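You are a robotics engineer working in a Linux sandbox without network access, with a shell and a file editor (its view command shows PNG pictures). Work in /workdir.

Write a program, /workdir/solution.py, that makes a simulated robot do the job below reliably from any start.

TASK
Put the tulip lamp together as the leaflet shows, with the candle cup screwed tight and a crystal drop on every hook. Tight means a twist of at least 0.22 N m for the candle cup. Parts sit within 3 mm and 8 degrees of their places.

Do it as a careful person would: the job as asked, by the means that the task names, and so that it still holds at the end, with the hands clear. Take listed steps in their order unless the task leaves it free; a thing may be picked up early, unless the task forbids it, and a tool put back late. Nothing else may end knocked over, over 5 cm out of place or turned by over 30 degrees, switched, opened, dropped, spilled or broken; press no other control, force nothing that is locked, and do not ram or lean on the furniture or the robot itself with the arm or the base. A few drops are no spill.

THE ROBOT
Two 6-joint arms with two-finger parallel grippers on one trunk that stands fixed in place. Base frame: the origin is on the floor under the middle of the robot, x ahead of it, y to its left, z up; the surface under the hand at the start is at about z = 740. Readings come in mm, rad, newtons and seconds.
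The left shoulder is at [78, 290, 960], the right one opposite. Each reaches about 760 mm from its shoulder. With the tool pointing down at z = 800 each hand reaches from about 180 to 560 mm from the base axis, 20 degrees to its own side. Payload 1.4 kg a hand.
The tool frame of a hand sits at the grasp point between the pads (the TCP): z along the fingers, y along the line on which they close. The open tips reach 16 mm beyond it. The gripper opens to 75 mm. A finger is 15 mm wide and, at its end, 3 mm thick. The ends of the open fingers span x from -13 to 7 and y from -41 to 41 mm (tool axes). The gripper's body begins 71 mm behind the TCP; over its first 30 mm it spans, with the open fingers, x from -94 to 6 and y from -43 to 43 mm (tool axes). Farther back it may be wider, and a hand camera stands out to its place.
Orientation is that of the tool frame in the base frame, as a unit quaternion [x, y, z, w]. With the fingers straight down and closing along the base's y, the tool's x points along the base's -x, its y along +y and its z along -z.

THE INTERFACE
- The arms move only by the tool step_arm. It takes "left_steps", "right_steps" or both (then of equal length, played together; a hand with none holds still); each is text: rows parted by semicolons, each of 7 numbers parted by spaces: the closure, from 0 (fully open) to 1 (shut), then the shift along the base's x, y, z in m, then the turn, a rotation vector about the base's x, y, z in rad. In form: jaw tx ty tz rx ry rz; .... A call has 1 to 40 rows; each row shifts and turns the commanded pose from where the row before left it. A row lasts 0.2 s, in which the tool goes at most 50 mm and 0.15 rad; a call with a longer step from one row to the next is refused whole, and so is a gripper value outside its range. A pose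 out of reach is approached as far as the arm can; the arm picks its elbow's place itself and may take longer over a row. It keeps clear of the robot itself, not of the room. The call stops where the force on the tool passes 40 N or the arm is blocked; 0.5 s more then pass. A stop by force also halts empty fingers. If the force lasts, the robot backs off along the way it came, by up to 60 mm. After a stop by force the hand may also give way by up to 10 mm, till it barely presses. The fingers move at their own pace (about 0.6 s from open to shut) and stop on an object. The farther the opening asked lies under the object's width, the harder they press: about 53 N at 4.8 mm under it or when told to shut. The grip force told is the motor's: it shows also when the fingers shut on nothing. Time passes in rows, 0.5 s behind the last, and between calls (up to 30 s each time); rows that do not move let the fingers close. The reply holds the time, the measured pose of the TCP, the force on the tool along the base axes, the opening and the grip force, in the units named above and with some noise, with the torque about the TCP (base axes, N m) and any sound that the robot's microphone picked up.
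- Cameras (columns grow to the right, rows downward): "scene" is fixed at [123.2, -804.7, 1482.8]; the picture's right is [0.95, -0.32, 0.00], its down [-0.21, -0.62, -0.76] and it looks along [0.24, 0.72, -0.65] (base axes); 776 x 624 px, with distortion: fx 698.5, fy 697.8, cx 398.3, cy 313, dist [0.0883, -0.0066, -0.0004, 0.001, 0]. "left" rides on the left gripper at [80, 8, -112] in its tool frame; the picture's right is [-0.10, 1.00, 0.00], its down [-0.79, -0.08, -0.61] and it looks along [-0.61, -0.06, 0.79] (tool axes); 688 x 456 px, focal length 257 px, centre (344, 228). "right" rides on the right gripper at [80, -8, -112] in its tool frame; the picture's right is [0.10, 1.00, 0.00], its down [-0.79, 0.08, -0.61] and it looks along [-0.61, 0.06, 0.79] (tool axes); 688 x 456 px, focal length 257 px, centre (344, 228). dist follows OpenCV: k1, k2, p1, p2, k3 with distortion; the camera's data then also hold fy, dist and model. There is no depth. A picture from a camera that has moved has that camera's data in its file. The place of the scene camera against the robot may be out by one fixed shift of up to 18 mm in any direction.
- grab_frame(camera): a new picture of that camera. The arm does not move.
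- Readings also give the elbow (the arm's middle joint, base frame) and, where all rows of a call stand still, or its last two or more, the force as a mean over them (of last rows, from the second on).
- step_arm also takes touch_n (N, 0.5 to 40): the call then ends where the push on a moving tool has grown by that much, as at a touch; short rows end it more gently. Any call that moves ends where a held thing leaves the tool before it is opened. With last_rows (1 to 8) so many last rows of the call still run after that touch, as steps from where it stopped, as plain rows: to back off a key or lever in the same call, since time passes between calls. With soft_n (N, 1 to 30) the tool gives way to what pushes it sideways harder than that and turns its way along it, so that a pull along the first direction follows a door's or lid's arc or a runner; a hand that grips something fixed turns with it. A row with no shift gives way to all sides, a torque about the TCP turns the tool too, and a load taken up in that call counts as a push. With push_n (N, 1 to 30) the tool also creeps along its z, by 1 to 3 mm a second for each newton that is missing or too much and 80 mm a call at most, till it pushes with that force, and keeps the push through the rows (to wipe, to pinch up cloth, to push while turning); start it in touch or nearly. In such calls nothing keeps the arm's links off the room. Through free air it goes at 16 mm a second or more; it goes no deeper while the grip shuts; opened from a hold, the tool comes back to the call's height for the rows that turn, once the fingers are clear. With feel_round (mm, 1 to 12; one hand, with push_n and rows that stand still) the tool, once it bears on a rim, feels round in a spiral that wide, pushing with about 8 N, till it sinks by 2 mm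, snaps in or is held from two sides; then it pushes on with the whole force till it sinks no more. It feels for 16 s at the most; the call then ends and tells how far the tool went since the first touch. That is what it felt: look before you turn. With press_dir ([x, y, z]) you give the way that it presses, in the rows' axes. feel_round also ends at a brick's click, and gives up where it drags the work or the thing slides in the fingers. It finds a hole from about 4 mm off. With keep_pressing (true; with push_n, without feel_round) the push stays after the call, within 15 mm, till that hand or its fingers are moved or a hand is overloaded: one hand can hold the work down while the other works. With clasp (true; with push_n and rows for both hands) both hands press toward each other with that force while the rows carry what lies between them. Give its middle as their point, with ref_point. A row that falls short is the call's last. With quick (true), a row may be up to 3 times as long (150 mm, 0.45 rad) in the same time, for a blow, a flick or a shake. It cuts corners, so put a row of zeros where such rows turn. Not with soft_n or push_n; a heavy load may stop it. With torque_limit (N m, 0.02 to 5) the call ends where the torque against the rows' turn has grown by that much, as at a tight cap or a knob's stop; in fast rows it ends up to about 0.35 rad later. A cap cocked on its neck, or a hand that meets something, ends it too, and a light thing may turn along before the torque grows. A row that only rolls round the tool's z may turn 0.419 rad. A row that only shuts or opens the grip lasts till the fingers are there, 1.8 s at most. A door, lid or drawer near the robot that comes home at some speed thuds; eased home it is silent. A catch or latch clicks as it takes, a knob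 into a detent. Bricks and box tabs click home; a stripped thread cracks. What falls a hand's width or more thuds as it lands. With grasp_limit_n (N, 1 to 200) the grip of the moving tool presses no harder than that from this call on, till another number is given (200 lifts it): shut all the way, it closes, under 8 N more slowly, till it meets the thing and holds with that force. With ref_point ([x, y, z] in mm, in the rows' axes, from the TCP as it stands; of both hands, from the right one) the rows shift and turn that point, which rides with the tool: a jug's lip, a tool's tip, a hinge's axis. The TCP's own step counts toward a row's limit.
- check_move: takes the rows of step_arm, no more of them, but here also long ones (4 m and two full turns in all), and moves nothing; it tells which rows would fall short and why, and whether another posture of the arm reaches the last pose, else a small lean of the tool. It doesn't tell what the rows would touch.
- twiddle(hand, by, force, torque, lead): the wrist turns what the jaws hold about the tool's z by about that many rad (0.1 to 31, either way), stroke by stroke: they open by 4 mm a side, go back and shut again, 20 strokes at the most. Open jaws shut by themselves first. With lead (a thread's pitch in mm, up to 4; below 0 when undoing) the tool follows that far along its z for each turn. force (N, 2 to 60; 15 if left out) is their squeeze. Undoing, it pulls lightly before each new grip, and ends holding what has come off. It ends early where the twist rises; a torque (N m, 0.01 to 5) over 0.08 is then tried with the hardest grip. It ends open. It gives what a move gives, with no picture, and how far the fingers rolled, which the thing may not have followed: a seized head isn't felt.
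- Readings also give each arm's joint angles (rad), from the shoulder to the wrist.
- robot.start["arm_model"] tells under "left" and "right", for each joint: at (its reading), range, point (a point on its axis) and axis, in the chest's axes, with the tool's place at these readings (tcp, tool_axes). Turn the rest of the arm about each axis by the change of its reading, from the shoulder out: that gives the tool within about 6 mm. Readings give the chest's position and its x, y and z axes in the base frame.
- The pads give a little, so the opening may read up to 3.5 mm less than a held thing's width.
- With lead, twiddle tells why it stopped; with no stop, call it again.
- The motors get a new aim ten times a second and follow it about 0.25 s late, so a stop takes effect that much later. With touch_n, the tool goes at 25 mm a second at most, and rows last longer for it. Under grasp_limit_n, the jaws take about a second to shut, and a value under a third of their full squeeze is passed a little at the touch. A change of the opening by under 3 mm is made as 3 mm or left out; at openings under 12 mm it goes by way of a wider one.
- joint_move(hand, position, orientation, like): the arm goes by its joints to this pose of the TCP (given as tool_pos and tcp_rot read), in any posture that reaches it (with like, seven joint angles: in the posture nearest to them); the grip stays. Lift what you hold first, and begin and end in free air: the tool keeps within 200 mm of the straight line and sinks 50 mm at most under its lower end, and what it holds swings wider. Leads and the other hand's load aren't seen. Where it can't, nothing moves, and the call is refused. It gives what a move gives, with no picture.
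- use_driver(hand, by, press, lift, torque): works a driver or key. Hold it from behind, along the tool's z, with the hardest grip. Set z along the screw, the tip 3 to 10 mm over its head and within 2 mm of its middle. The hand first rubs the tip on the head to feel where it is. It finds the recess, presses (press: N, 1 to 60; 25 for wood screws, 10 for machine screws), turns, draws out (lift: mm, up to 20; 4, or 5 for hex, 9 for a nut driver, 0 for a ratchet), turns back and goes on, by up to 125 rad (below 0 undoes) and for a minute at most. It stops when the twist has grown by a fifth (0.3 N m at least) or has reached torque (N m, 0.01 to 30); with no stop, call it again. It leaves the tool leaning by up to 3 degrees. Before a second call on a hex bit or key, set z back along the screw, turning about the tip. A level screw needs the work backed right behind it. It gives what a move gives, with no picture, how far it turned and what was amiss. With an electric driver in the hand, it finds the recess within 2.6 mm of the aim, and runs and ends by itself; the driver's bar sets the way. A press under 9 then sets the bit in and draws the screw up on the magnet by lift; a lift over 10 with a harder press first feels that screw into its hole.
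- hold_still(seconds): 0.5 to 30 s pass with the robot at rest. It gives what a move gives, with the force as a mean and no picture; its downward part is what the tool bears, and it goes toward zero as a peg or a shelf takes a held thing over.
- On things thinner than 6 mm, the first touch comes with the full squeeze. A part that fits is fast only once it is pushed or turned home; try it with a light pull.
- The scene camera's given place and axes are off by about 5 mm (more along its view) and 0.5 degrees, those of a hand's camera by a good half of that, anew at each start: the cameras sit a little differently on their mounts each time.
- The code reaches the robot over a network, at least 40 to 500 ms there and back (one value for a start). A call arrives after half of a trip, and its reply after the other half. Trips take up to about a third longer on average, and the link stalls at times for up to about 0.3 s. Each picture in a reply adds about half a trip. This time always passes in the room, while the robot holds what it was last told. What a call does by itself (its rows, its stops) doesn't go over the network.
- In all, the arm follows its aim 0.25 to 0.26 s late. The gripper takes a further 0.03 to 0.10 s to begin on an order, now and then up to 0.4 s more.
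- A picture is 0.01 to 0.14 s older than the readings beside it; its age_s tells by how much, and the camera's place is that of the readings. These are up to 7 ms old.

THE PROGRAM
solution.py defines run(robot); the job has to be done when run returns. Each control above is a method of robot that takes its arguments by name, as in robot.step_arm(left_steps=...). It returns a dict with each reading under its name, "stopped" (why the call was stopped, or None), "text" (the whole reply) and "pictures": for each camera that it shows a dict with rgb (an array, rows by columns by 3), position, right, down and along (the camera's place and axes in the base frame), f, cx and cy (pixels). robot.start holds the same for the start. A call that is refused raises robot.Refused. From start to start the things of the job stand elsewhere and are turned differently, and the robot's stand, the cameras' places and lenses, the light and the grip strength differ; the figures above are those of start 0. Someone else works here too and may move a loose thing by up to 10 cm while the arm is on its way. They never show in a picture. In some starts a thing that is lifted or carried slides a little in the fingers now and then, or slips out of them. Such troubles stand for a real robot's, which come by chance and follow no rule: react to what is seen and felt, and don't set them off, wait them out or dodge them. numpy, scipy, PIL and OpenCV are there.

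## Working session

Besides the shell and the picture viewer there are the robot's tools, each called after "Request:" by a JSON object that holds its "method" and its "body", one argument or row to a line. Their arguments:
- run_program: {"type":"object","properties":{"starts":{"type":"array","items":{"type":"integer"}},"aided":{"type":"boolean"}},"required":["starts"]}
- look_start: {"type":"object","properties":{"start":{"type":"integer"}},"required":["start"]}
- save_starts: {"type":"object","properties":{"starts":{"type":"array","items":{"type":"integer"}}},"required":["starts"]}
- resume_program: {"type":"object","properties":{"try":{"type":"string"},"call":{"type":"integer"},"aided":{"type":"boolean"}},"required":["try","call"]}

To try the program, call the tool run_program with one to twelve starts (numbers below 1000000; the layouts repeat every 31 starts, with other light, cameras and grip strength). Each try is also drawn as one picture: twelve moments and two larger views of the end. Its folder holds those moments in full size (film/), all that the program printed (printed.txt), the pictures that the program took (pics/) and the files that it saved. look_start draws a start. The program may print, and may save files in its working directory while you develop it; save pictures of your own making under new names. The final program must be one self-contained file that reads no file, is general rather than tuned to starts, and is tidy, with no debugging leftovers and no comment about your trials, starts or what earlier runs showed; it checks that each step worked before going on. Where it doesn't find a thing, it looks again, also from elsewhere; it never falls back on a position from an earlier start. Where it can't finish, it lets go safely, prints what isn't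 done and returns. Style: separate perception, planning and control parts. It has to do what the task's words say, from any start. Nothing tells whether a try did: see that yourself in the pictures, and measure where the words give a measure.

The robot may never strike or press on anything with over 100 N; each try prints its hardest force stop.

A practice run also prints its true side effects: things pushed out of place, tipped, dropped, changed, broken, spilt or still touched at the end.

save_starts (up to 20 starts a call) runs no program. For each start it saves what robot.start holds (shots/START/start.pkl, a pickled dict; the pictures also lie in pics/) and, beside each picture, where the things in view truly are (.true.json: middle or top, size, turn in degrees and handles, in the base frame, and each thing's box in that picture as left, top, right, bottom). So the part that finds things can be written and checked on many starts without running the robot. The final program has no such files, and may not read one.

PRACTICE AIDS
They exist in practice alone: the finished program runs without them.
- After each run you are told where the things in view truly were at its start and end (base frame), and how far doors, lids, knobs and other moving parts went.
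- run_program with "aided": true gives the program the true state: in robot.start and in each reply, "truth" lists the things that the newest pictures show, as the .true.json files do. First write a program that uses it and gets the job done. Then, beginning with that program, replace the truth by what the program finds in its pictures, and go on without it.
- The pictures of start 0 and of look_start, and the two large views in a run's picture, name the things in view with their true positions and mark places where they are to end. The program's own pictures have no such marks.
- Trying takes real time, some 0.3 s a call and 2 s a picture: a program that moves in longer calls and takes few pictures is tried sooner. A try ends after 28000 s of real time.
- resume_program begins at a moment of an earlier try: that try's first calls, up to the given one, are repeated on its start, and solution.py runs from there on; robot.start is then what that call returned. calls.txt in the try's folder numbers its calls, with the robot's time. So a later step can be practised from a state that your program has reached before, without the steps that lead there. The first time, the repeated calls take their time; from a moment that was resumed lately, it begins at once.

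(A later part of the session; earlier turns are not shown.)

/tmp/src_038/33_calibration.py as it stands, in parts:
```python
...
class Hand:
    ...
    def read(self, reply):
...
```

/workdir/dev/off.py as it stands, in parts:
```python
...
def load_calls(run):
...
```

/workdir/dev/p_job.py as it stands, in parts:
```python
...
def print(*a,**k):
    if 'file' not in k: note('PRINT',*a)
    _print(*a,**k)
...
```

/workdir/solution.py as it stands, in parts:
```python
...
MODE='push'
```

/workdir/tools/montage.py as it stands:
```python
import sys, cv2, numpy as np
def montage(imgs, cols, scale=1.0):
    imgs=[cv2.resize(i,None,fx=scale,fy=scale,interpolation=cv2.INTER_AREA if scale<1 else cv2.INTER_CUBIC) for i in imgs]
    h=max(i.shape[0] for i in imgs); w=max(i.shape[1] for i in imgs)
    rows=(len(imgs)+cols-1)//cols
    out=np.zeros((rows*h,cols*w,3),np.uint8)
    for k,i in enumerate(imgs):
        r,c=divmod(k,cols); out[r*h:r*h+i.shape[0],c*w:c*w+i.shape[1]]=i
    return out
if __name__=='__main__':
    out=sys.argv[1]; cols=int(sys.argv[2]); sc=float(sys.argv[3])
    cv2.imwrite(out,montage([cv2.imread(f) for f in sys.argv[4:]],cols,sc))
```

```bash
cd /workdir; cat src/70_skills.py; cat dev/x_candle.py
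```

```text
# ======================================================================
# Skills: moving, looking, taking and leaving
# ======================================================================

# Where the left hand looks over the table from, and where it rests: x, y, z, then heading and tilt in degrees.
SURVEY = [(300, 170, 1010, -30, 8), (440, 330, 1000, -20, 20), (330, 330, 1040, 12, 14), (250, 400, 1000, -10, 5)]
SECOND_SURVEY = [(470, 150, 1050, -25, 30), (520, 300, 1060, 10, 35), (400, 460, 1020, 5, 20), (290, 260, 980, -45, 0)]
RESTS = [SURVEY[-1], (215, 460, 1040, 35, 10), (420, 440, 1100, 15, 40), (130, 490, 1060, 70, 10), (480, 300, 1130, 0, 55)]
GRIP_FORCES = {"candle": 20, "drop": 25}                         # N; the other parts get the full squeeze


def posture_at(hand, stop):
    x, y, z, azimuth, tilt = stop
    return hand.kinematics.joints(pose((x, y * hand.side, z), tool_axes(azimuth * DEG * hand.side, tilt * DEG)))


def posture(hand, tool):
    q = hand.posture_for(tool)
    if hand.kinematics.slack(q) < -0.02:
        raise Trouble(f"the {hand.name} arm can't reach there")
    return q


class Worker:
    """What the robot can do with any of the things."""

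    def __init__(self, robot):
        self.place = Workplace(robot)
        self.planner = Planner(self.place)
        self.motion = Motion(robot, self.place.hands)
        self.handled = []                                       # what has been taken hold of in the present step

    # ---- moving

    def travel(self, hand, *tools):
        """Go to the first of these poses through free air. The other arm makes way for all of them."""
        other, postures = self.place.other(hand), [posture(hand, tool) for tool in tools]
        needed = [solid for q in postures for solid in arm_solids(hand, q, hand.opening, load_of(hand))]
        if min(gap(a, b, ARM_GUARD) for a in needed for b in present_solids(other)) < 12 or not self.go(hand, postures[0]):
            self.park(other, needed)
            if not self.go(hand, postures[0]):
                raise Trouble(f"the {hand.name} arm has no free way")

    def go(self, hand, q, room=0.0, keep_off=()):
        """Go round everything as it stands to a posture, if that has this much room. Returns whether it did."""
        beside = present_solids(self.place.other(hand))
        if Clearance(self.place, hand, hand.opening, load_of(hand), other_arm=beside + list(keep_off))(q, room) < room:
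            return False
        if joint_distance(hand.q, q) < 0.02:
            return True
        path = route(Clearance(self.place, hand, hand.opening, load_of(hand), other_arm=beside), q)
        if path is not None and self.motion.follow(hand, path, 150.0 if hand.held else 220.0):
            raise Trouble(f"the {hand.name} arm was stopped on its way")
        return path is not None

    def park(self, hand, keep_off=()):
        """Put a hand out of the way. Returns whether it did."""
        return any(self.go(hand, posture_at(hand, stop), 12, keep_off) for stop in RESTS)

    def reach(self, hand, *tools, speed=80.0, free=True):
        """Take the tool along straight lines. Unless it moves `free`, it goes on pressing at the end."""
        path = []
        for start, end in zip((hand.tool(),) + tools, tools):
            path += [posture(hand, tool) for tool in straight(start, end)]
        if self.motion.follow(hand, path, speed, free):
            raise Trouble(f"the {hand.name} hand met something")

    def withdraw(self, hand, distance=STANDOFF):
        self.reach(hand, drawn_back(hand, hand.tool(), distance))

    def trim(self, hand, point, target, way, tolerance, nudges=5):
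        """Nudge the wrist till a point of the tool frame lies on the line through `target` along `way`."""
        across, drive = np.eye(3) - np.outer(way, way), self.motion.drives[hand]
        bias = drive.bias
        for count in range(nudges + 1):
            here = apply(hand.tool(), point)
            error = across @ (target - here)
            if np.linalg.norm(error) < tolerance:
                return
            if np.linalg.norm(error) < 8 and count < nudges:
                change = np.linalg.lstsq(across @ hand.point_jacobian(here)[:, 3:5], error, rcond=None)[0]
                self.motion.nudge(hand, np.r_[0, 0, 0, np.clip(change, -0.012, 0.012), 0])
        drive.bias = bias                                       # the hand is probably in touch with something

    # ---- looking

    def views_from(self, stops):
        """What each hand's camera sees from those of the stops that it can get to, and the scene."""
        views = []
        for hand in self.place.hands:
            self.park(self.place.other(hand))
            views += [self.place.view(hand) for stop in stops if self.go(hand, posture_at(hand, stop), 20)]
        return views + [self.place.view()]

    def survey(self):
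        """Look over the whole table."""
        place, pictures = self.place, self.motion.robot.start["pictures"]
        views = []
        if place.table is None:
            views = [place.view(hand, pictures[hand.name]) for hand in place.hands] + [place.view(None, pictures["scene"])]
            for hand, view in zip(place.hands, views):
                place.gauge_camera(hand, view)
        for hand in place.hands:
            self.motion.jaws(hand, 0)
        for hand in place.hands:
            self.park(hand)
            place.gauge_camera(hand, place.view(hand))
        for stops in (SURVEY, SECOND_SURVEY):
            views += self.views_from(stops)
            place.survey(views)
            if set(LOOKS) <= set(place.things):
                return
        missing = [kind for kind in LOOKS if kind not in place.things and kind not in ("leaflet", "block")]
        if missing:
            raise Trouble("not in sight: " + ", ".join(missing))

    def look(self, hands, wanted):
        """Bring the estimate up to date from these hands' cameras, above all of one thing. Returns each thing's support."""
        place = self.place
        place.unsettle()
        views = [place.view(hand) for hand in hands]
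        support = place.refine(views)
        found = [name for name in place.strays(support, wanted)
                 if place.search(name, views, place.pose(name)[:3, 3], [rest_tilt(name, place.pose(name))], support[name])]
        found += [hand for hand in hands if hand.held and support[hand.held.name].share() < 0.58
                  and place.search_in_hand(hand, views, support[hand.held.name])]
        support = place.refine(views) if found else support
        return place.refine(views) if place.search_turn(views, support["hooks"]) else support

    def sees(self, name, *hands):
        """Whether a look with these hands' cameras, else with both, shows a thing where it is taken to be."""
        return self.look(hands or self.place.hands, name)[name].sure()

    def watch(self, hand, points, way):
        """Put the other hand where its camera sees these points from the side, while this one goes its way."""
        other, tool = self.place.other(hand), self.tool_with(hand, way.goal)
        later = (arm_solids(hand, posture(hand, tool), hand.opening, load_of(hand))
                 + arm_solids(hand, posture(hand, drawn_back(hand, tool, 35)), hand.hold.opening))
        sight = np.mean(points, axis=0) - apply(hand.tool(), CAMERA_PLACE)
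        q = self.planner.viewpoint(other, np.array(points), present_solids(hand), later, sight)
        if q is not None:
            self.go(other, q)

    def views_of(self, point):
        """What the cameras see, at one time, of the table round a point."""
        place = self.place
        points = np.r_[point[:2], TABLE_Z + 30] + 100 * np.array([level(k * np.pi / 2) for k in range(4)] + [0 * UP])
        unknown = [(Shape(box((-150, -150, 0), (150, 150, 50)), spacing=40.0), upright(*point[:2]))]
        for hand in place.hands:
            q = self.planner.viewpoint(hand, points, present_solids(place.other(hand)), unknown, slope=25 * DEG)
            if q is None or not self.go(hand, q):
                self.park(hand)
        return [place.view(hand) for hand in place.hands] + [place.view()]

    def seek(self, name):
        """Find a thing again, near where it was last or else anywhere, and whatever it has knocked over."""
        place, last = self.place, self.place.pose(name)[:3, 3]
        for stops in (None, SURVEY, SECOND_SURVEY):
            views = self.views_from(stops) if stops else self.views_of(last)
            for other in place.strays(place.refine(views), name):
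                if other != name:
                    place.relocate(other, views, place.pose(other)[:3, 3])
            if place.relocate(name, views, None if stops else last):
                place.refine(views)
                return
        raise Trouble(f"the {name} is nowhere to be seen")

    # ---- taking

    def pick_up(self, errand, holds=None):
        """Take a part and lift it clear, unless it is held already. Returns the hand."""
        place, name = self.place, errand.name
        if place.holder(name):
            return place.holder(name)
        self.handled.append(name)
        for _ in range(4):
            pick = self.planner.pick(errand, holds)[1]
            if pick is None:
                raise Trouble(f"the {name} is out of reach")
            tool = place.pose(name) @ pick.tool
            place.failed_approaches.append((pick.hand, tool))
            if self.approach(name, pick, [shifted(tool, 30 * UP)]):
                self.close_on(name, pick)
                place.failed_approaches.pop()
                self.lift(pick.hand)
                return pick.hand
        raise Trouble(f"the {name} keeps being moved")

    def approach(self, name, pick, onward=()):
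        """Bring the open fingers round a thing. Returns False if it has been moved."""
        place, (hand, hold, on_part) = self.place, pick
        planned = place.pose(name)
        tool, hand.hold = planned @ on_part, hold
        self.motion.jaws(hand, hold.opening)
        self.travel(hand, drawn_back(hand, tool), tool, *onward)
        for distance in (14, 0, 14, 0):
            if not self.sees(name, hand):
                raise Trouble(f"the {name} isn't where it was")
            if np.linalg.norm((place.pose(name) @ on_part - planned @ on_part)[:3, 3]) > 12:
                self.reach(hand, drawn_back(hand, tool))
                return False
            tool = place.pose(name) @ on_part
            self.reach(hand, drawn_back(hand, tool, distance))
            if distance == 0:
                self.trim(hand, np.zeros(3), tool[:3, 3], tool[:3, 2], 1.8, nudges=3)
                miss = apply(inverse(tool), hand.tool()[:3, 3])
                if np.hypot(*miss[:2]) < 5 and miss[2] > -4.5:
                    return True
        raise Trouble(f"the fingers don't get round the {name}")

    def close_on(self, name, pick):
        place, (hand, hold, on_part) = self.place, pick
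        self.motion.jaws(hand, 0, GRIP_FORCES.get(kind_of(name), 200))
        if not hand.grips():
            raise Trouble(f"the fingers missed the {name}")
        grip = inverse(hand.tool()) @ place.pose(name)
        grip[1, 3] -= (grip @ on_part)[1, 3]
        hand.held = place.things[name]
        place.attach(name, hand.frame, hold.scoop @ grip, loose(1.0, 0.02))

    def lift(self, hand):
        """Raise what a hand holds till it is free, and see that it has come along."""
        name = hand.held.name
        for _ in range(2):
            self.reach(hand, drawn_in(hand, shifted(hand.tool(), self.planner.rise_to_clear(name) * UP)))
            if not self.sees(name, hand):
                raise Trouble(f"the {name} doesn't sit in the hand as it should")
            if self.planner.rise_to_clear(name) < 18:
                return

    # ---- leaving

    @staticmethod
    def tool_with(hand, T):
        """The tool's pose at which what it holds has this one."""
        return T @ inverse(hand.held.frame.local())

    def carry(self, errand, hand):
        """Bring what a hand holds to the start of the best way to its place. Returns that way."""
        way = self.planner.put(errand, hand, hand.held.frame.local(), hand.hold.opening)[1]
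        if way is None:
            self.put_aside(hand)
            raise Trouble(f"the {errand.name} has to be taken anew")
        self.travel(hand, self.tool_with(hand, way.start), self.tool_with(hand, way.goal))
        return way

    def let_go(self, hand, parent, spread):
        """Open the fingers, take the thing as resting on `parent`, and draw back."""
        place, name = self.place, hand.held.name
        T = place.pose(name)
        if parent is None:
            place.stand(name, T, 3.0)
        else:
            place.attach(name, place.things[parent].frame, inverse(place.pose(parent)) @ T, spread)
        hand.held = None
        self.motion.jaws(hand, hand.hold.opening)
        self.motion.relax(hand)
        self.withdraw(hand, 35)

    def set_down(self, errand, hand):
        """Leave what a hand holds on the table or in the rack."""
        way = self.carry(errand, hand)
        self.look([hand], errand.name)
        self.reach(hand, self.tool_with(hand, way.start), speed=40.0)
        self.reach(hand, self.tool_with(hand, shifted(way.goal, -1.5 * UP)), speed=40.0, free=False)
        self.let_go(hand, "rack" if "rack" in errand.met else None, loose(1.5, 0.05))
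        if not self.sees(errand.name, hand):
            raise Trouble(f"the {errand.name} isn't where it was put")

    def make_handy(self, name):
        """If a part can't be taken for the lamp as it is, make room round it, or put it down nearer, upright or turned."""
        planner = self.planner
        for _ in range(5):
            if self.place.holder(name) or planner.pick_to_fit(name)[1]:
                return
            errand = planner.fetching(name) if planner.can_lift(name) else planner.clearing(name)
            if errand is None:
                break
            self.set_down(errand, self.pick_up(errand, planner.holds_for(errand.name, far=True)))
        raise Trouble(f"the {name} is out of reach")

    def put_aside(self, hand):
        errand = self.planner.aside(hand)
        if errand is None:
            raise Trouble(f"there is nowhere to put the {hand.held.name}")
        self.set_down(errand, hand)

    def back_out(self):
        """Free the hands from whatever they were at."""
        for hand in self.place.hands:
            self.motion.bear_down(hand, 0)
            if hand.held:
                way = self.planner.way_out(hand.held.name)
                self.reach(hand, *(drawn_in(hand, self.tool_with(hand, T)) for T in way), speed=40.0)
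            elif hand.hold:
                self.motion.jaws(hand, max(hand.hold.opening, hand.opening))
                if Clearance(self.place, hand, hand.opening)(hand.q) < 12:
                    self.withdraw(hand)
import numpy as np
def show(robot,tag,r=None):
    g=robot.grab_frame(camera='left'); t=g['truth']; t=t.get('things',t) if isinstance(t,dict) else t
    F=[x for x in t if x['name']=='lamp foot'][0]; c=[x for x in t if x['name']=='stub candle'][0]
    print(tag,'c',np.array(c['centre'][:2])-F['centre'][:2],'z',c['foot_top_z'][0]-740,'tilt',c['tilt'],'foot',F['centre'],F['tilt'],'tool',g['right_tool_pos'],'F',g['right_wrist_force'],'open',g['right_opening'])
def run(robot):
    show(robot,'start')
    if MODE=='open':
        robot.step_arm(right_steps='0.66 0 0 0 0 0 0;'*4+'0.66 0 0 0 0 0 0'); show(robot,'opened')
        robot.hold_still(seconds=2); show(robot,'later')
    if MODE=='push':
        for k in range(6):
            robot.step_arm(right_steps='1 0 0 -0.002 0 0 0;1 0 0 -0.002 0 0 0;1 0 0 0 0 0 0'); show(robot,'pushed %d'%(4*k+4))
```

```bash
cd /workdir; cat src/60_control.py src/25_parts.py
```

```text
# ======================================================================
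# Control: moving joints that are soft and stick
# ======================================================================

class Drive:
    """Commands one arm, leading each joint by what its friction swallows."""

    SLACK = np.array([0.0072, 0.008, 0.007, 0.012, 0.0135, 0.0105])     # rad, at no load
    SLACK_PER_TORQUE = np.array([0, 0.0016, 0.0015, 0.008, 0.004, 0])   # rad per N m
    DROOP_PER_TORQUE = np.array([0, 0.00045, 0.00055, 0.002, 0.002, 0])
    GIVE = np.array([0.0125, 0.0125, 0.0125, 0.085, 0.085, 0.085])            # rad per N m of load
    PULSE_YIELD = 0.42          # how far a joint goes per rad that a one-row pulse exceeds its sticking

    def __init__(self, hand):
        self.hand = hand
        self.command = hand.q.copy()
        self.closure = 1 - hand.opening / FULL_OPENING
        self.bias = np.zeros(6)
        self.push = 0.0             # N, straight down

    def load_torques(self, q):
        """What the weight of the thing held, or the hand's push, puts on each joint."""
        held = self.hand.held
        T, points, axes = self.hand.kinematics.chain(q)
        point = apply(T @ held.frame.local(), held.shape.middle) if held else T[:3, 3]
        weight = 9.81 * MASSES[kind_of(held.name)] if held else 0.0
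        return (weight - self.push) * (np.cross(point - points, -UP) * axes).sum(1) / 1000

    def aim(self, q, sense=0):
        """The command that holds a posture, or that drags the joints to it in the given senses."""
        own, load = self.hand.kinematics.weight_torques(q), self.load_torques(q)
        slack = self.SLACK + self.SLACK_PER_TORQUE * np.abs(own + load)
        command = q + self.bias + sense * slack - self.DROOP_PER_TORQUE * own - self.GIVE * load
        return np.clip(command, *self.hand.kinematics.range.T)

    def rest(self, q):
        """The command to stay at a posture. Friction is left to bear part of a heavy load, as a long lag counts as a block."""
        give = self.GIVE * self.load_torques(q) * (self.push == 0)
        return self.aim(q, np.sign(give) * (np.abs(give) > 0.02) * 0.8 * ramp(np.abs(give).sum(), 0.14, 0.2))

    def commands_along(self, postures):
        """A command for each posture; joints that have next to no way to go are left to stick."""
        anchor, sense, commands = self.hand.q, np.zeros(6), []
        moving = np.ptp(np.r_[[anchor], postures], axis=0) > 0.002
        for q in postures:
            change = np.where(moving & (np.abs(q - anchor) > 0.0003), q - anchor, 0)
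            sense, anchor = np.where(change == 0, sense, np.sign(change)), anchor + change
            commands.append(self.aim(q, sense))
        return commands

    def pulse(self, change):
        """Commands that make joints slip by these small angles and stick again."""
        q, sense = self.hand.q, np.sign(change)
        return [self.aim(q), self.aim(q, sense) + 0.004 * sense + change / self.PULSE_YIELD, self.aim(q + change)]

    def rows(self, commands):
        """The rows that give these commands, as (closure, shift, turn)."""
        rows, before = [], self.hand.kinematics.forward(self.command)
        for self.command in commands:
            after = self.hand.kinematics.forward(self.command)
            step = difference(before, after)
            pieces = int(max(np.linalg.norm(step[:3]) / 49, np.linalg.norm(step[3:]) / 0.148)) + 1
            rows += [np.r_[self.closure, step[:3] / 1000 / pieces, step[3:] / pieces]] * pieces
            before = after
        return rows

    def learn(self, goal, joints, gain):
        """Take part of a free move's miss as lasting."""
        self.bias = np.clip(self.bias + gain * joints * np.clip(goal - self.hand.q, -0.015, 0.015), -0.05, 0.05)


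class Motion:
    """Plays paths on the robot and keeps the hands' readings fresh."""

    def __init__(self, robot, hands):
        self.robot, self.hands = robot, hands
        self.drives = {hand: Drive(hand) for hand in hands}
        self.reply = robot.start

    def _take(self, reply):
        self.reply = reply
        for hand in self.hands:
            hand.read(reply)
        return reply

    def _play(self, hand, commands, **options):
        """Returns why the call stopped, or None."""
        rows = self.drives[hand].rows(commands)
        for first in range(0, len(rows), 40):
            text = "; ".join(" ".join(f"{x:.7f}" for x in row) for row in rows[first:first + 40])
            reply = self._take(self.robot.step_arm(**{f"{hand.name}_steps": text}, **options))
            stopped = reply["stopped"] or ("out of reach" if "out of reach" in reply["text"] else None)
            lost = hand.held if hand.held and not hand.grips() else None
            if lost:
                lost.frame.seat(lost.frame.world(), loose(0, 0))
                hand.held = None
            if stopped:
                self.resume(hand)
            if lost:
                raise Trouble(f"the {lost.name} slipped out")
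            if stopped:
                return stopped
        return None

    def resume(self, hand):
        """After a call that ended where it chose to, make the command the present posture."""
        drive = self.drives[hand]
        drive.command = drive.rest(hand.q)
        T = hand.kinematics.forward(drive.command)
        try:
            self._take(self.robot.joint_move(
                hand=hand.name, position=T[:3, 3].tolist(), orientation=Rotation.from_matrix(T[:3, :3]).as_quat().tolist(),
                like=list(self.reply[f"{hand.name}_joint angles"])))
        except self.robot.Refused:
            drive.command = hand.q.copy()

    def follow(self, hand, path, speed=200.0, free=True, **options):
        """Go through postures at about this speed in mm/s. Returns why the call stopped, or None."""
        drive, start = self.drives[hand], hand.q
        commands = drive.commands_along(timed(hand.kinematics, [start] + list(path), speed))
        stopped = self._play(hand, commands + commands[-1:] * 2 + [drive.rest(path[-1])] * free, **options)
        if free and not stopped:
            drive.learn(path[-1], np.abs(path[-1] - start) > 0.012, 0.35)
        return stopped

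    def relax(self, hand):
        """Stop pressing on whatever the hand touches."""
        self._play(hand, [self.drives[hand].aim(hand.q)])

    def bear_down(self, hand, force):
        """Push straight down with this force, also through the moves that follow."""
        drive, commands = self.drives[hand], []
        if force != drive.push:
            for drive.push in np.linspace(drive.push, force, 5)[1:]:
                commands.append(drive.aim(hand.q))
            self._play(hand, commands)

    def nudge(self, hand, change):
        """Move joints by a few mrad."""
        drive = self.drives[hand]
        change = np.where(np.abs(change) > 0.001, change, 0)
        goal = hand.q + change
        self._play(hand, drive.pulse(change))
        drive.learn(goal, change != 0, 0.8)

    def jaws(self, hand, opening, force=200):
        drive = self.drives[hand]
        drive.closure = float(np.clip(1 - opening / FULL_OPENING, 0, 1))
        self._play(hand, [drive.command] * 2, grasp_limit_n=force)

    def twist(self, hand):
        """How hard the hand turns clockwise, seen from above."""
        return self.reply[f"{hand.name}_moment"][2]


def timed(kinematics, path, speed, row_time=0.2):
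    """Postures a row apart along a path, easing in and out."""
    path = np.array(path)
    poses = [kinematics.forward(q) for q in path]
    steps = np.array([difference(a, b) for a, b in zip(poses, poses[1:])])
    lengths = np.max([np.linalg.norm(steps[:, :3], axis=1), 300 * np.linalg.norm(steps[:, 3:], axis=1),
                      300 * np.abs(np.diff(path, axis=0)).max(1)], axis=0) + 1e-6
    way = np.r_[0, np.cumsum(lengths)]
    count = int(way[-1] / (speed * row_time)) + 1
    ease = [0.3, 0.7] if count > 2 else []
    pace = np.array(ease + [1.0] * (count - len(ease)) + ease[::-1])
    stops = np.cumsum(pace) / pace.sum() * way[-1]
    return np.transpose([np.interp(stops, way, joint) for joint in path.T])
FOOT_PROFILE = [(0, 0, RED, 0), (54, 0, RED, 0), (58.3, 4, BRASS, 0), (56.3, 6.9, RED, 1), (44, 13, RED, 0),
                (30, 18, BRASS, 1), (15, 25, BRASS, 0), (3.9, 27, PLAIN, 0), (3.9, 150.3, PLAIN, 0),
                (2.7, 151.7, PLAIN, 0), (0, 151.7, PLAIN, 0)]
STEM_HALF = [(5.4, 0), (13.6, 0), (13.6, 6.5), (9.8, 13.2), (15.6, 27.5), (18.2, 39)]
STEM_PROFILE = ([(r, z, RED, 0) for r, z in STEM_HALF + [(19, 50)]]
                + [(r, 100 - z, RED, r < 6) for r, z in STEM_HALF[::-1]] + [(5.4, 0, RED, 0)])
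DISH_PROFILE = [(4.2, 0, BRASS, 0), (20, 0, BRASS, 0), (47, 9, BRASS, 0), (47.5, 13.2, BRASS, 0), (30, 4, BRASS, 0),
                (16, 3, BRASS, 0), (16, 10.5, BRASS, 1), (4.2, 10.5, BRASS, 1), (4.2, 0, BRASS, 0)]
CUP_PROFILE = [(0, 0, BRASS, 0), (13, 0, BRASS, 0), (13, 18, BRASS, 0), (27.2, 19.2, BRASS, 0),
               (27.5, 36.3, BRASS, 0), (23.5, 35.7, BRASS, 1), (23.5, 23, BRASS, 0), (13.5, 23, BRASS, 0),
               (13.6, 40.4, BRASS, 1), (10.3, 39.9, BRASS, 1), (10.3, 23, BRASS, 0), (0, 23, BRASS, 0)]
CANDLE_PROFILE = [(0, 0, WAX, 0), (10, 0, WAX, 0), (10, 72, WAX, 0), (2.5, 80, WAX, 0), (0, 80, WAX, 0)]
SHADE_PROFILE = [(20, 0, RED, 0), (22, 0, RED, 0), (22, 18, RED, 0), (32.2, 30.4, RED, 0), (38.7, 45, RED, 0),
                 (39, 60, RED, 0), (35.6, 80, RED, 0), (33, 97.5, RED, 0), (36, 110, RED, 0), (42.5, 119, BRASS, 1),
                 (44.2, 120.7, BRASS, 0), (42.5, 122, BRASS, 0), (40.5, 121, RED, 1), (31, 97.5, RED, 0),
                 (37, 55, RED, 0), (20, 18, RED, 0), (20, 0, RED, 0)]
DROP_PROFILES = [[(0, 0), (8, 12), (8, 44), (2.9, 52)], [(2.9, 52), (5.8, 55.5), (2.4, 60)]]     # prism and bead
HOOK = np.array([(49.5, 7.8), (58.8, 3.9), (70.5, 12.0)])      # root, valley and tip, as (r, z) of the dish
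EYE_HEIGHT, EYE_RADIUS = 66.8, 7.0
EYE_PLAY = 4.2                                                 # how far a hook can be off the eye's middle
RACK_HEIGHT = 28.0
SHADE_LIP, SHADE_FLARE = (39.0, 115.0), 24 * DEG               # (r, z) of the flared lip, and its lean


def hook_paths(hook):
    return [[level(k * 60 * DEG) * r + UP * z for r, z in hook] for k in range(6)]


def faceted(profile):
    return Block([level(k * 45 * DEG) * r + UP * z for r, z in profile for k in range(8 if r else 1)], GLASS)


def eye_path(height, radius):
    return [[(0, radius * np.sin(a), height + radius * np.cos(a)) for a in (np.arange(9) + 0.5) * 45 * DEG]]


SHAPES = {
    "foot": Shape(Lathe(FOOT_PROFILE)),
    "stem": Shape(Lathe(STEM_PROFILE)),
    "dish": Shape(Lathe(DISH_PROFILE), Wires(hook_paths(HOOK), 1.2, BRASS)),
    "cup": Shape(Lathe(CUP_PROFILE)),
    "candle": Shape(Lathe(CANDLE_PROFILE)),
    "shade": Shape(Lathe(SHADE_PROFILE)),
    "drop": Shape(*map(faceted, DROP_PROFILES), Wires(eye_path(EYE_HEIGHT, EYE_RADIUS), 1.0, BRASS)),
    "rack": Shape(box((-65, -105, 0), (65, 105, RACK_HEIGHT), BEECH)),
    "block": Shape(box((-30, -30, 0), (30, 30, 25), BEECH)),
    "leaflet": Shape(slab([(-96, 4), (-93, 2), (45, 265), (48, 263)], 210, PALE),
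                     slab([(-80, 0), (96, 0), (48, 240)], 150, PLAIN), spacing=25.0),
}
RACK_HOLES = [(x, y, 5.0) for x in (-35, 35) for y in (-70, 0, 70)]


MASSES = {"foot": 0.7, "stem": 0.08, "dish": 0.06, "cup": 0.05, "candle": 0.02, "shade": 0.06, "drop": 0.015}    # kg
ROD_TOP = 151.7
SEATS = {"stem": 30.0, "dish": 130.0, "cup": 140.0, "candle": 163.0, "shade": 163.0}     # heights on the foot
# The heights on the foot at which a part's lower end is clear of the lamp, and at which it begins to fit.
TOPS = {"stem": ROD_TOP, "dish": ROD_TOP, "cup": ROD_TOP, "candle": SEATS["cup"] + 40, "shade": SEATS["candle"] + 82}
ENTRIES = dict(TOPS, shade=SEATS["cup"] + 36)
THREAD_START = 143.5

# The tilts, in degrees, at which a part can come to rest when it has fallen over.
FALLEN = {"stem": [90], "cup": [90, 52, 180], "candle": [90], "shade": [88, 180], "drop": [90]}


def kind_of(name):
    return name.split()[0]


def rest_tilt(name, T):
    """Of the tilts at which a thing can rest, the one nearest to this pose's."""
    return min([0] + FALLEN.get(kind_of(name), []), key=lambda tilt: abs(tilt * DEG - lean(T)))


def resting(kind, tilt):
    """The pose of a thing that rests on the origin, tilted toward x. A drop lies on one of its facets."""
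    shape, R = SHAPES[kind], rotation([0, tilt * DEG, 0]) @ rotation(UP * (kind == "drop") * 22.5 * DEG)
    return pose(-(R @ shape.middle) * (1, 1, 0) - (shape.cloud @ R[2]).min() * UP, R) if tilt else np.eye(4)
```

```bash
cd /workdir; cat > dev/x_candle.py <<'EOF'
import numpy as np
def show(robot,tag,r=None):
    g=robot.grab_frame(camera='left'); t=g['truth']; t=t.get('things',t) if isinstance(t,dict) else t
    F=[x for x in t if x['name']=='lamp foot'][0]; c=[x for x in t if x['name']=='stub candle'][0]
    print(tag,'c',np.round(np.array(c['centre'][:2])-F['centre'][:2],1),'z',round(c['foot_top_z'][0]-740,1),'tilt',c.get('tilt'),'foot',F['centre'],F.get('tilt'),
      *(('tool',r['right_tool_pos'],'F',r['right_wrist_force'],'open',r['right_opening']) if r else ()))
def run(robot):
    show(robot,'start',robot.start if 'right_tool_pos' in robot.start else None)
    if MODE=='open':
        r=robot.step_arm(right_steps='0.66 0 0 0 0 0 0;'*4+'0.66 0 0 0 0 0 0'); show(robot,'opened',r)
        r=robot.hold_still(seconds=2); show(robot,'later',r)
    if MODE=='push':
        for k in range(6):
            r=robot.step_arm(right_steps='1 0 0 -0.002 0 0 0;1 0 0 -0.002 0 0 0;1 0 0 0 0 0 0'); show(robot,'pushed %d'%(4*k+4),r)
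EOF
(cat dev/x_candle.py; echo "MODE='push'") > solution.py; tools/ev 042_start167 408 30
```

```text
 410   look LR fo:66/905 sh:45/297 di:62/476 st:28/11 cu:70/418 ca:66/124 ho:41/78
 413   look LR fo:63/914 sh:45/293 di:62/509 st:28/11 cu:66/394 ca:58/117 ho:46/76 | candle[ -0.   -0.4 179.7] lean1.4 TRUE c[0. 0.] z178.0 t1 ft0
 416   look LR fo:62/930 sh:44/290 di:63/516 st:26/10 cu:62/404 ca:63/109 ho:49/75 | candle[  0.   -0.6 179.3] lean0.9 TRUE c[0. 0.] z176.0 t0 ft0
 419   look LR fo:63/913 sh:44/289 di:64/505 st:17/10 cu:63/398 ca:65/123 ho:47/77
 423   look LR fo:61/917 sh:43/289 di:62/511 st:19/10 cu:62/396 ca:59/120 ho:45/76
 426   look LR fo:59/900 sh:43/283 di:60/488 st:29/10 cu:59/402 ca:61/119 ho:37/77 | candle[  0.    0.  179.5] lean4.2 TRUE c[3. 2.] z178.0 t5 ft0
 429    search_in_hand INHAND candle False 0.58
 429   look LR fo:65/888 sh:41/271 di:66/459 st:30/10 cu:64/419 ca:57/130 ho:44/76
 434    search_in_hand INHAND candle False 0.47
 434   look LR fo:65/880 sh:40/272 di:67/447 st:29/11 cu:64/422 ca:47/130 ho:56/76 | candle[  1.5   1.9 184.4] lean1.1 TRUE c[2. 3.] z186.0 t1 ft0
 437    search_in_hand INHAND candle False 0.48
 437   look LR fo:66/881 sh:42/273 di:67/449 st:28/11 cu:66/421 ca:47/130 ho:52/76 | candle[  2.3   0.9 184.2] lean1.1 TRUE c[3. 2.] z187.0 t1 ft0
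 440   look LR fo:62/876 sh:43/270 di:65/469 st:17/11 cu:60/396 ca:64/127 ho:42/74 | candle[  2.3   0.8 180.4] lean1.5 TRUE c[3. 2.] z181.0 t1 ft0
 443   look LR fo:63/861 sh:39/249 di:62/442 st:18/11 cu:65/408 ca:61/127 ho:37/74 | candle[  8.2   6.8 180.7] lean2.7 TRUE c[7. 6.] z180.0 t3 ft0
 446   look LR fo:62/879 sh:42/267 di:63/481 st:18/11 cu:62/387 ca:63/126 ho:35/74 | candle[ -1.1  -3.5 181. ] lean1.1 TRUE c[ 0. -2.] z181.0 t1 ft0
 450   look LR fo:63/872 sh:42/265 di:64/476 st:18/11 cu:63/385 ca:63/127 ho:37/74 | candle[ -3.2  -0.5 181.5] lean1.1 TRUE c[-2.  1.] z182.0 t1 ft0
 454   look LR fo:62/877 sh:42/266 di:66/466 st:20/12 cu:59/399 ca:64/128 ho:39/74 | candle[ -2.1   0.  182.6] lean1.1 TRUE c[-1.  1.] z183.0 t1 ft0
 458   look LR fo:62/889 sh:41/261 di:61/481 st:17/12 cu:63/396 ca:60/118 ho:38/73 | candle[ -1.4  -0.7 179. ] lean1.6 TRUE c[0. 1.] z179.0 t1 ft0
 461   look LR fo:62/854 sh:42/248 di:64/456 st:15/12 cu:62/386 ca:65/128 ho:39/73
 464   look LR fo:65/805 sh:47/247 di:66/401 st:15/12 cu:65/392 ca:60/129 ho:35/61 | candle[  3.1   1.2 190.6] lean0.1 TRUE c[4. 2.] z191.0 t1 ft0
 468   look LR fo:65/826 sh:44/239 di:68/416 st:16/12 cu:63/398 ca:60/130 ho:54/70 | candle[ -1.9   3.2 188. ] lean1.4 TRUE c[-1.  4.] z188.0 t1 ft0
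 472   look LR fo:65/818 sh:46/239 di:66/410 st:16/12 cu:65/396 ca:60/129 ho:47/66
 475   look LR fo:63/849 sh:44/243 di:66/449 st:17/12 cu:62/388 ca:64/129 ho:57/73
 478   look LR fo:65/847 sh:46/242 di:66/438 st:17/12 cu:66/397 ca:62/128 ho:43/72 | candle[  6.6   5.1 180.6] lean2.7 TRUE c[6. 5.] z181.0 t2 ft0
 481   look LR fo:63/855 sh:45/253 di:64/447 st:23/12 cu:64/396 ca:66/130 ho:49/73
 487   look LR fo:63/865 sh:47/248 di:65/442 st:30/12 cu:61/411 ca:63/129 ho:45/73
 490   look LR fo:64/871 sh:47/249 di:66/442 st:27/12 cu:62/417 ca:60/129 ho:56/73
 493   look LR fo:62/855 sh:39/253 di:63/460 st:25/12 cu:62/383 ca:60/129 ho:45/72
 496   look LR fo:66/844 sh:45/246 di:67/441 cu:66/391 ca:60/127 ho:45/72 | candle[  6.5   3.8 180.7] lean2.7 TRUE c[5. 4.] z180.0 t2 ft0
 496   !! enter the candle doesn't go on
```

Request:
{"method": "resume_program", "body": {
  "try": "042_start167",
  "call": 416,
  "aided": true
}}

```text
start 167: the program ran to its end; ended at 950 s after 13 calls; force stops 0; side effects: ll candle is still touched; picture: runs/044_start167/film.png
truly, at the start (base frame, mm): lamp foot middle [543.0, -15.0, 816.0], turned -105.0 degrees; lamp stem middle [378.0, 201.0, 790.0], turned 13.0 degrees; drip dish middle [361.0, -30.0, 747.0], turned 23.0 degrees; crystal drop middle [385.0, -200.0, 782.0], turned -19.0 degrees; crystal drop middle [362.0, -266.0, 782.0], turned -19.0 degrees; crystal drop middle [339.0, -332.0, 782.0], turned -19.0 degrees; crystal drop middle [451.0, -223.0, 782.0], turned -19.0 degrees; crystal drop middle [428.0, -289.0, 782.0], turned -19.0 degrees; crystal drop middle [405.0, -355.0, 782.0], turned -19.0 degrees; stub candle middle [642.0, 12.0, 780.0], turned 172.0 degrees; tulip shade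 middle [641.0, 184.0, 801.0], turned 107.0 degrees; candle cup middle [368.0, 313.0, 760.0], turned -29.0 degrees; prism rack middle [395.0, -278.0, 754.0], turned -109.0 degrees; candle block middle [460.0, 340.0, 752.0], turned -90.0 degrees
truly, at the end (base frame, mm): lamp foot middle [424.0, 114.0, 816.0], turned -49.0 degrees; lamp stem middle [424.0, 114.0, 820.0], turned 53.0 degrees; drip dish middle [424.0, 114.0, 877.0], turned 52.0 degrees; crystal drop middle [460.0, 159.0, 839.0], turned -127.0 degrees; crystal drop middle [482.0, 106.0, 839.0], turned 175.0 degrees; crystal drop middle [403.0, 168.0, 839.0], turned -62.0 degrees; crystal drop middle [446.0, 60.0, 839.0], turned 111.0 degrees; crystal drop middle [389.0, 68.0, 839.0], turned 52.0 degrees; crystal drop middle [367.0, 122.0, 839.0], turned -7.0 degrees; stub candle middle [424.0, 114.0, 945.0], turned -176.0 degrees; tulip shade middle [641.0, 184.0, 801.0], turned 107.0 degrees; candle cup middle [424.0, 114.0, 900.0], turned -37.0 degrees; candle block middle [460.0, 340.0, 752.0], turned -90.0 degrees; prism rack middle [394.0, -277.0, 754.0], turned -109.0 degrees
start c [0. 0.] z 176.0 tilt 0 foot [424.0, 114.0, 816.0] 0 tool [416.7, 117.9, 983.3] F [1.7, 1.2, 0.7] open 19.1
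pushed 4 c [0. 0.] z 174.0 tilt 0 foot [424.0, 114.0, 816.0] 0 tool [416.3, 117.9, 981.3] F [1.1, 1.1, 0.7] open 19.1
pushed 8 c [0. 0.] z 172.0 tilt 0 foot [424.0, 114.0, 816.0] 0 tool [416.2, 118.1, 979.5] F [0.7, 1.0, 1.7] open 19.1
pushed 12 c [0. 0.] z 170.0 tilt 0 foot [424.0, 114.0, 816.0] 0 tool [416.1, 117.5, 977.1] F [0.5, 0.0, 1.5] open 19.1
pushed 16 c [0. 0.] z 168.0 tilt 0 foot [424.0, 114.0, 816.0] 0 tool [416.1, 117.6, 974.4] F [0.7, 0.5, 1.2] open 19.1
pushed 20 c [0. 0.] z 167.0 tilt 0 foot [424.0, 114.0, 816.0] 0 tool [415.8, 117.8, 973.6] F [0.7, 0.2, 1.4] open 19.1
pushed 24 c [0. 0.] z 165.0 tilt 1 foot [424.0, 114.0, 816.0] 0 tool [415.7, 117.3, 971.2] F [-1.4, -0.2, 1.6] open 19.1
```

```bash
cd /workdir; cat > /tmp/c.py <<'EOF'
exec(open('dev/off.py').read())
calls=load_calls('runs/042_start167')
print(type(calls), len(calls))
print(calls[410].keys() if isinstance(calls[410],dict) else [type(x) for x in calls[410]])
EOF
python3 /tmp/c.py; sed -n 400,428p runs/042_start167/calls.txt | cut -c1-260; cat dev/harness.py | head -60
```

```text
<class 'list'> 912
[<class 'int'>, <class 'str'>, <class 'dict'>, <class 'dict'>]
400 924.0 s grab_frame
401 924.1 s grab_frame
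402 927.1 s step_arm
403 928.2 s step_arm
404 929.4 s step_arm
405 929.5 s grab_frame
406 929.6 s grab_frame
407 932.6 s step_arm
408 933.8 s step_arm
409 933.8 s grab_frame
410 933.9 s grab_frame
411 938.3 s step_arm
412 938.3 s grab_frame
413 938.4 s grab_frame
414 942.0 s step_arm
415 942.0 s grab_frame
416 942.1 s grab_frame
417 944.0 s step_arm
418 944.0 s grab_frame
419 944.2 s grab_frame
420 946.2 s step_arm
421 948.2 s step_arm
422 948.2 s grab_frame
423 948.4 s grab_frame
424 951.9 s step_arm
425 952.0 s grab_frame
426 952.1 s grab_frame
427 956.1 s step_arm
428 956.2 s grab_frame
# ---- development harness (never part of the final program) ----
import pickle, time, os, sys
np.set_printoptions(precision=1, suppress=True, linewidth=200)
_LOG = open('log.txt', 'w', buffering=1)
class Recorder:
    """Logs every call so that a run can be replayed offline."""
    def __init__(s, robot, n=0):
        s.robot, s.start, s.Refused, s.n = robot, robot.start, robot.Refused, n
        s.out = open('calls.pkl', 'wb'); s.keep('start', {}, robot.start); s.truth = {}; s.clock = 0
    def keep(s, name, args, reply):
        r = dict(reply); r['pictures'] = {c: {k: v for k, v in p.items() if k != 'rgb'} for c, p in reply.get('pictures', {}).items()}
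        pickle.dump((s.n, name, args, r), s.out); s.out.flush()
    def __getattr__(s, name):
        def call(**args):
            reply = getattr(s.robot, name)(**args); s.n += 1; s.keep(name, args, reply)
            s.clock = reply.get('clock', s.clock)
            if name == 'grab_frame' and 'truth' in reply: s.truth = reply['truth']
            if reply.get('stopped') or 'out of reach' in reply.get('text','') or name == 'twiddle' or 'feel_round' in args or 'sound' in reply.get('text', '') or 'heard' in reply.get('text', '') or 'microph' in reply.get('text', ''):
                note('REPLY', name, reply.get('stopped'), '|', ' '.join(l for l in reply.get('text', '').split('\n') if not l.startswith(('left_', 'right_', 'chest', 'clock')))[:400])
            return reply
        return call
REC = None
def note(*a):
    print('%4d %5.0fs %4.0fc' % (REC.n if REC else 0, REC.clock if REC else 0, time.process_time()), *a, file=_LOG)
```

```bash
cd /workdir; cat > /tmp/c.py <<'EOF'
exec(open('dev/off.py').read())
calls=load_calls('runs/042_start167')
for n,name,args,r in calls[398:432]:
    if name=='step_arm':
        k=[k for k in args if k.endswith('steps')][0]
        rows=np.array([[float(x) for x in row.split()] for row in args[k].split(';')])
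        print(n,k,len(rows),'sum',np.round(rows[:,1:4].sum(0)*1000,1),np.round(rows[:,4:].sum(0)*1000,0),'tool',r['right_tool_pos'],r['right_wrist_force'],r['right_opening'])
    elif 'truth' in r:
        t=r['truth']; t=t.get('things',t) if isinstance(t,dict) else t
        c=[x for x in t if x['name']=='stub candle']
        if c: print('     ',n,c[0]['centre'],c[0]['foot_top_z'],c[0].get('tilt'))
EOF
python3 /tmp/c.py; grep -n -A40 "^ *39[5-9]\|^ *40[0-9]" runs/042_start167/log.txt | sed -n 1,60p | cut -c1-200
```

```text
      398 [426.0, 117.0, 981.0] [941.0, 1022.0] 1
399 right_steps 5 sum [ -0.8  -0.5 -11.8] [ -6.   5. -28.] tool [417.3, 116.8, 995.9] [-0.6, -0.3, -1.2] 19.1
      400 [425.0, 113.0, 969.0] [929.0, 1009.0] 0
      401 [425.0, 113.0, 969.0] [929.0, 1009.0] 0
402 right_steps 3 sum [0.3 0.  2.1] [ 7. -0.  6.] tool [416.9, 117.3, 996.1] [-0.8, 0.5, -0.5] 19.1
403 right_steps 3 sum [ 0.1 -0.1  0. ] [1. 2. 1.] tool [416.9, 117.4, 995.8] [0.2, -0.3, 0.0] 19.1
404 right_steps 3 sum [ 0.1 -0.  -0.3] [0. 1. 2.] tool [416.9, 117.4, 995.8] [0.5, 0.3, -0.6] 19.1
      405 [423.0, 116.0, 969.0] [929.0, 1009.0] 1
      406 [423.0, 116.0, 969.0] [929.0, 1009.0] 1
407 right_steps 3 sum [ 1.9 -1.3  0.2] [ -2.  -3. -10.] tool [418.3, 115.9, 996.1] [0.0, -0.3, -0.1] 19.1
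408 right_steps 3 sum [-0.3  0.2  0.5] [ 2. -1.  3.] tool [417.9, 116.4, 996.2] [-0.2, -0.5, -1.7] 19.1
      409 [424.0, 114.0, 969.0] [929.0, 1009.0] 0
      410 [424.0, 114.0, 969.0] [929.0, 1009.0] 0
411 right_steps 9 sum [  0.9   1.1 -28.4] [-41.  34.  -0.] tool [418.0, 117.1, 984.7] [-1.9, -2.2, 1.8] 19.1
      412 [424.0, 114.0, 959.0] [918.0, 999.0] 1
      413 [424.0, 114.0, 959.0] [918.0, 999.0] 1
414 right_steps 12 sum [-3.1  0.1 12.4] [ 49. -71.   0.] tool [416.4, 117.8, 983.3] [1.6, 2.2, 1.0] 19.1
      415 [424.0, 114.0, 956.0] [916.0, 996.0] 0
      416 [424.0, 114.0, 956.0] [916.0, 996.0] 0
417 right_steps 4 sum [-0.   0.3 10.9] [13.  4. -3.] tool [416.7, 117.5, 988.0] [0.8, 0.5, 0.2] 19.1
      418 [424.0, 114.0, 960.0] [920.0, 1000.0] 0
      419 [424.0, 114.0, 960.0] [920.0, 1000.0] 0
420 right_steps 3 sum [ 0.7  0.1 -1.7] [ 1.  2. -1.] tool [416.6, 117.7, 987.9] [0.3, -0.1, -0.5] 19.1
421 right_steps 7 sum [  0.9   0.4 -20.3] [-29.  25.  -1.] tool [416.7, 117.4, 984.8] [-1.7, -2.4, 0.4] 19.1
      422 [424.0, 115.0, 959.0] [919.0, 999.0] 0
      423 [424.0, 115.0, 959.0] [919.0, 999.0] 0
424 right_steps 10 sum [ -2.    0.5 -11.1] [ 24. -13. -26.] tool [419.6, 121.6, 984.9] [-1.3, -0.8, 3.6] 19.1
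      425 [427.0, 116.0, 959.0] [918.0, 1000.0] 5
      426 [427.0, 116.0, 959.0] [918.0, 1000.0] 5
427 right_steps 9 sum [ 1.   0.1 35.9] [ 80. -90.  14.] tool [418.7, 118.4, 992.7] [0.2, 0.2, -0.6] 19.1
      428 [426.0, 115.0, 965.0] [925.0, 1005.0] 1
      429 [426.0, 115.0, 965.0] [925.0, 1005.0] 1
430 right_steps 3 sum [ 3.3 -0.3  1.6] [ 8. -7. -9.] tool [420.2, 118.3, 993.4] [-0.4, 0.5, -0.7] 19.1
431 right_steps 3 sum [0.4 0.1 0. ] [2. 1. 1.] tool [420.0, 119.3, 994.0] [-1.4, 0.0, -0.4] 19.1
476: 395   916s  296c   follow R miss[-2.5 -1.7 -4.2] q[ 0 -1  6 10 -4  2] bias[-1 -4  3  8 -3  5] load[11  9  4  0] F[0 1 0] 
477: 395   916s  296c   watch R [..4] Way0.0
478: 396   922s  297c    follow L miss[-0.9 -0.5 -2.4] q[ 4 -2  8 -3  6  3] bias[ 2 -1  5 -3  4  2] load[0 0 0 0] F[0 0 0] 
479: 396   922s  297c  enter candle R 2.27
480: 398   922s  298c   look LR fo:66/846 sh:44/292 di:62/434 st:30/10 cu:72/402 ca:61/124 ho:46/78 | candle[  3.1   2.7 201.3] lean1.0 TRUE c[2. 3.] z201.0 t1 ft0
481: 399   924s  298c   follow R miss[-1.   0.8 -1.8] q[ 4  4 -2  3  5  2] bias[-1 -4  2  9 -2  6] load[10  8  4  0] F[-1  0 -1] 
482: 401   924s  300c   look LR fo:64/900 sh:46/292 di:59/469 cu:70/420 ca:66/124 ho:44/78 | candle[  1.3  -0.9 188.4] lean0.1 TRUE c[ 1. -1.] z189.0 t0 ft0
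483: 402   927s  300c    nudge [-1.4 -7.8] [-1.3 -0.3  0.2 -0.9 -7.9  0.4]
484: 403   928s  300c    nudge [-0.6 -3.2] [-0.8  0.3  0.4 -0.5 -3.5 -1. ]
485: 404   929s  300c    nudge [-0.5 -2.4] [-1.6  0.9 -1.4  0.9 -4.3  1.4]
486: 404   929s  300c   trim R 0.37
487: 406   929s  302c   look LR fo:65/900 sh:45/296 di:61/473 st:27/11 cu:71/416 ca:67/124 ho:44/78 | candle[ -1.2   1.5 188.2] lean0.8 TRUE c[-1.  2.] z189.0 t1 ft0
488: 407   933s  302c    nudge [-1.1  9.4] [-0.1 -1.7  1.8 -0.9 12.  -1. ]
489: 408   934s  302c    nudge [-2.  -3.3] [-0.1  0.1 -0.4  0.1 -4.2  0.2]
490: 408   934s  302c   trim R 0.38
491- 410   934s  304c   look LR fo:66/905 sh:45/297 di:62/476 st:28/11 cu:70/418 ca:66/124 ho:41/78 | candle[  0.4   0.1 188.4] lean0.5 TRUE c[0. 0.] z189.0 t0 ft0
492- 410   934s  304c   trim R 0.28
493- 411   938s  304c   follow R miss[ 0.4 -0.2 -4.8] q[-1  9  0  0 -2  0] bias[-1 -4  2  7 -1  6] load[10  8  4  0] F[-2 -2  2] 
494- 413   938s  304c   look LR fo:63/914 sh:45/293 di:62/509 st:28/11 cu:66/394 ca:58/117 ho:46/76 | candle[ -0.   -0.4 179.7] lean1.4 TRUE c[0. 0.] z178.0 t1 ft0
495- 414   942s  304c   follow R miss[  0.5  -0.7 -12.3] q[-1 20  7 -7  0  0] bias[-1 -4  2  7 -1  6] load[10  8  4  0] F[2 2 1] 
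496- 416   942s  305c   look LR fo:62/930 sh:44/290 di:63/516 st:26/10 cu:62/404 ca:63/109 ho:49/75 | candle[  0.   -0.6 179.3] lean0.9 TRUE c[0. 0.] z176.0 t0 ft0
497- 417   944s  305c   follow R miss[-1.   0.4  3. ] q[ 1 -6 -2  3 -2 -1] bias[-1 -6  2  7 -1  6] load[10  8  4  0] F[1 0 0] 
498- 419   944s  306c   look LR fo:63/913 sh:44/289 di:64/505 st:17/10 cu:63/398 ca:65/123 ho:47/77 | candle[  0.3  -0.7 180.3] lean0.5 TRUE c[0. 0.] z180.0 t0 ft0
499- 420   946s  306c    nudge [-1.4 -3.4] [-0.9  0.2  0.3 -0.9 -3.9  0.9]
500- 420   946s  306c   trim R 0.37
501- 421   948s  306c   follow R miss[ 0.1  0.6 -5.1] q[ 0 11 -2  1 -1 -1] bias[-1 -6  2  7 -1  6] load[10  8  4  0] F[-2 -2  0] 
502- 423   948s  306c   look LR fo:61/917 sh:43/289 di:62/511 st:19/10 cu:62/396 ca:59/120 ho:45/76 | candle[ -0.3  -0.2 179.7] lean0.6 TRUE c[0. 1.] z179.0 t0 ft0
503- 424   952s  307c   follow R miss[ -3.   -4.3 -13.8] q[-1  8 19  7  0 -1] bias[-1 -6  2  7 -1  6] load[11  9  4  0] F[-1 -1  4] 
504- 426   952s  308c   look LR fo:59/900 sh:43/283 di:60/488 st:29/10 cu:59/402 ca:61/119 ho:37/77 | candle[  0.    0.  179.5] lean4.2 TRUE c[3. 2.] z178.0 t5 ft0
505- 427   956s  308c   follow R miss[-2.6  0.5  0. ] q[ 4 -4  2  5 -3 -2] bias[-1 -7  3  9 -1  5] load[10  9  4  0] F[ 0  0 -1] 
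506- 429   956s  309c    search_in_hand INHAND candle False 0.58
507- 429   956s  310c   look LR fo:65/888 sh:41/271 di:66/459 st:30/10 cu:64/419 ca:57/130 ho:44/76 | candle[  0.9   0.3 183.9] lean1.3 TRUE c[2. 1.] z185.0 t1 ft0
508- 430   959s  310c    nudge [-7.7  2.6] [-1.7  0.8 -0.6 -4.7  1.9  0.9]
509- 431   961s  310c    nudge [-1.7 -3.5] [-0.2  0.2  0.3 -4.5 -5.4 -0.1]
510- 432   962s  310c    nudge [2.4 1.2] [0.3 0.  0.2 0.2 2.4 0.5]
511- 432   962s  310c   trim R 0.36
512- 434   962s  311c    search_in_hand INHAND candle False 0.47
513- 434   962s  311c   look LR fo:65/880 sh:40/272 di:67/447 st:29/11 cu:64/422 ca:47/130 ho:56/76 | candle[  1.5   1.9 184.4] lean1.1 TRUE c[2. 3.] z186.0 t1 ft0
514- 435   964s  311c    nudge [0.3 5.7] [-0.3 -0.2 -0.5  1.1  6.8 -1. ]
515- 435   964s  311c   trim R 0.44
516- 437   964s  312c    search_in_hand INHAND candle False 0.48
517- 437   964s  312c   look LR fo:66/881 sh:42/273 di:67/449 st:28/11 cu:66/421 ca:47/130 ho:52/76 | candle[  2.3   0.9 184.2] lean1.1 TRUE c[3. 2.] z187.0 t1 ft0
518- 437   964s  312c   trim R 0.15
519- 438   967s  312c   follow R miss[ 0.2 -0.1 -5.5] q[ 1 10  0  2  4 -1] bias[-1 -7  3 10  0  5] load[11  9  4  0] F[-2 -2  1] 
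520- 440   967s  313c   look LR fo:62/876 sh:43/270 di:65/469 st:17/11 cu:60/396 ca:64/127 ho:42/74 | candle[  2.3   0.8 180.4] lean1.5 TRUE c[3. 2.] z181.0 t1 ft0
521- 441   972s  313c   follow R miss[ -4.8  -6.  -15.1] q[ 0  2 20 24 -1  1] bias[-1 -7  3 10  0  5] load[11  9  4  0] F[1 2 2] 
522- 443   972s  315c   look LR fo:63/861 sh:39/249 di:62/442 st:18/11 cu:65/408 ca:61/127 ho:37/74 | candle[  8.2   6.8 180.7] lean2.7 TRUE c[7. 6.] z180.0 t3 ft0
523- 444   976s  315c   follow R miss[0.1 2.6 5.4] q[ 4 -2 -8 -3  3  1] bias[-1 -8  0  9  0  5] load[10  9  4  0] F[ 0 -1 -2] 
524- 446   976s  317c   look LR fo:62/879 sh:42/267 di:63/481 st:18/11 cu:62/387 ca:63/126 ho:35/74 | candle[ -1.1  -3.5 181. ] lean1.1 TRUE c[ 0. -2.] z181.0 t1 ft0
525- 447   980s  317c    nudge [ -6.9 -12. ] [ -1.5   0.1  -0.1   0.1 -10.5  -0.3]
526- 448   981s  317c    nudge [-6.8 -6.5] [-0.4  0.2 -0.3 -4.4 -8.2 -0.8]
527- 448   981s  317c   trim R 0.36
528- 450   981s  319c   look LR fo:63/872 sh:42/265 di:64/476 st:18/11 cu:63/385 ca:63/127 ho:37/74 | candle[ -3.2  -0.5 181.5] lean1.1 TRUE c[-2.  1.] z182.0 t1 ft0
529- 451   984s  319c    nudge [-4.   5.7] [-1.5 -0.5  0.2 -6.7  5.  -0.1]
530- 452   985s  319c    nudge [ 3.1 -3.3] [-0.3  0.  -0.8  2.2 -2.3  0.3]
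```

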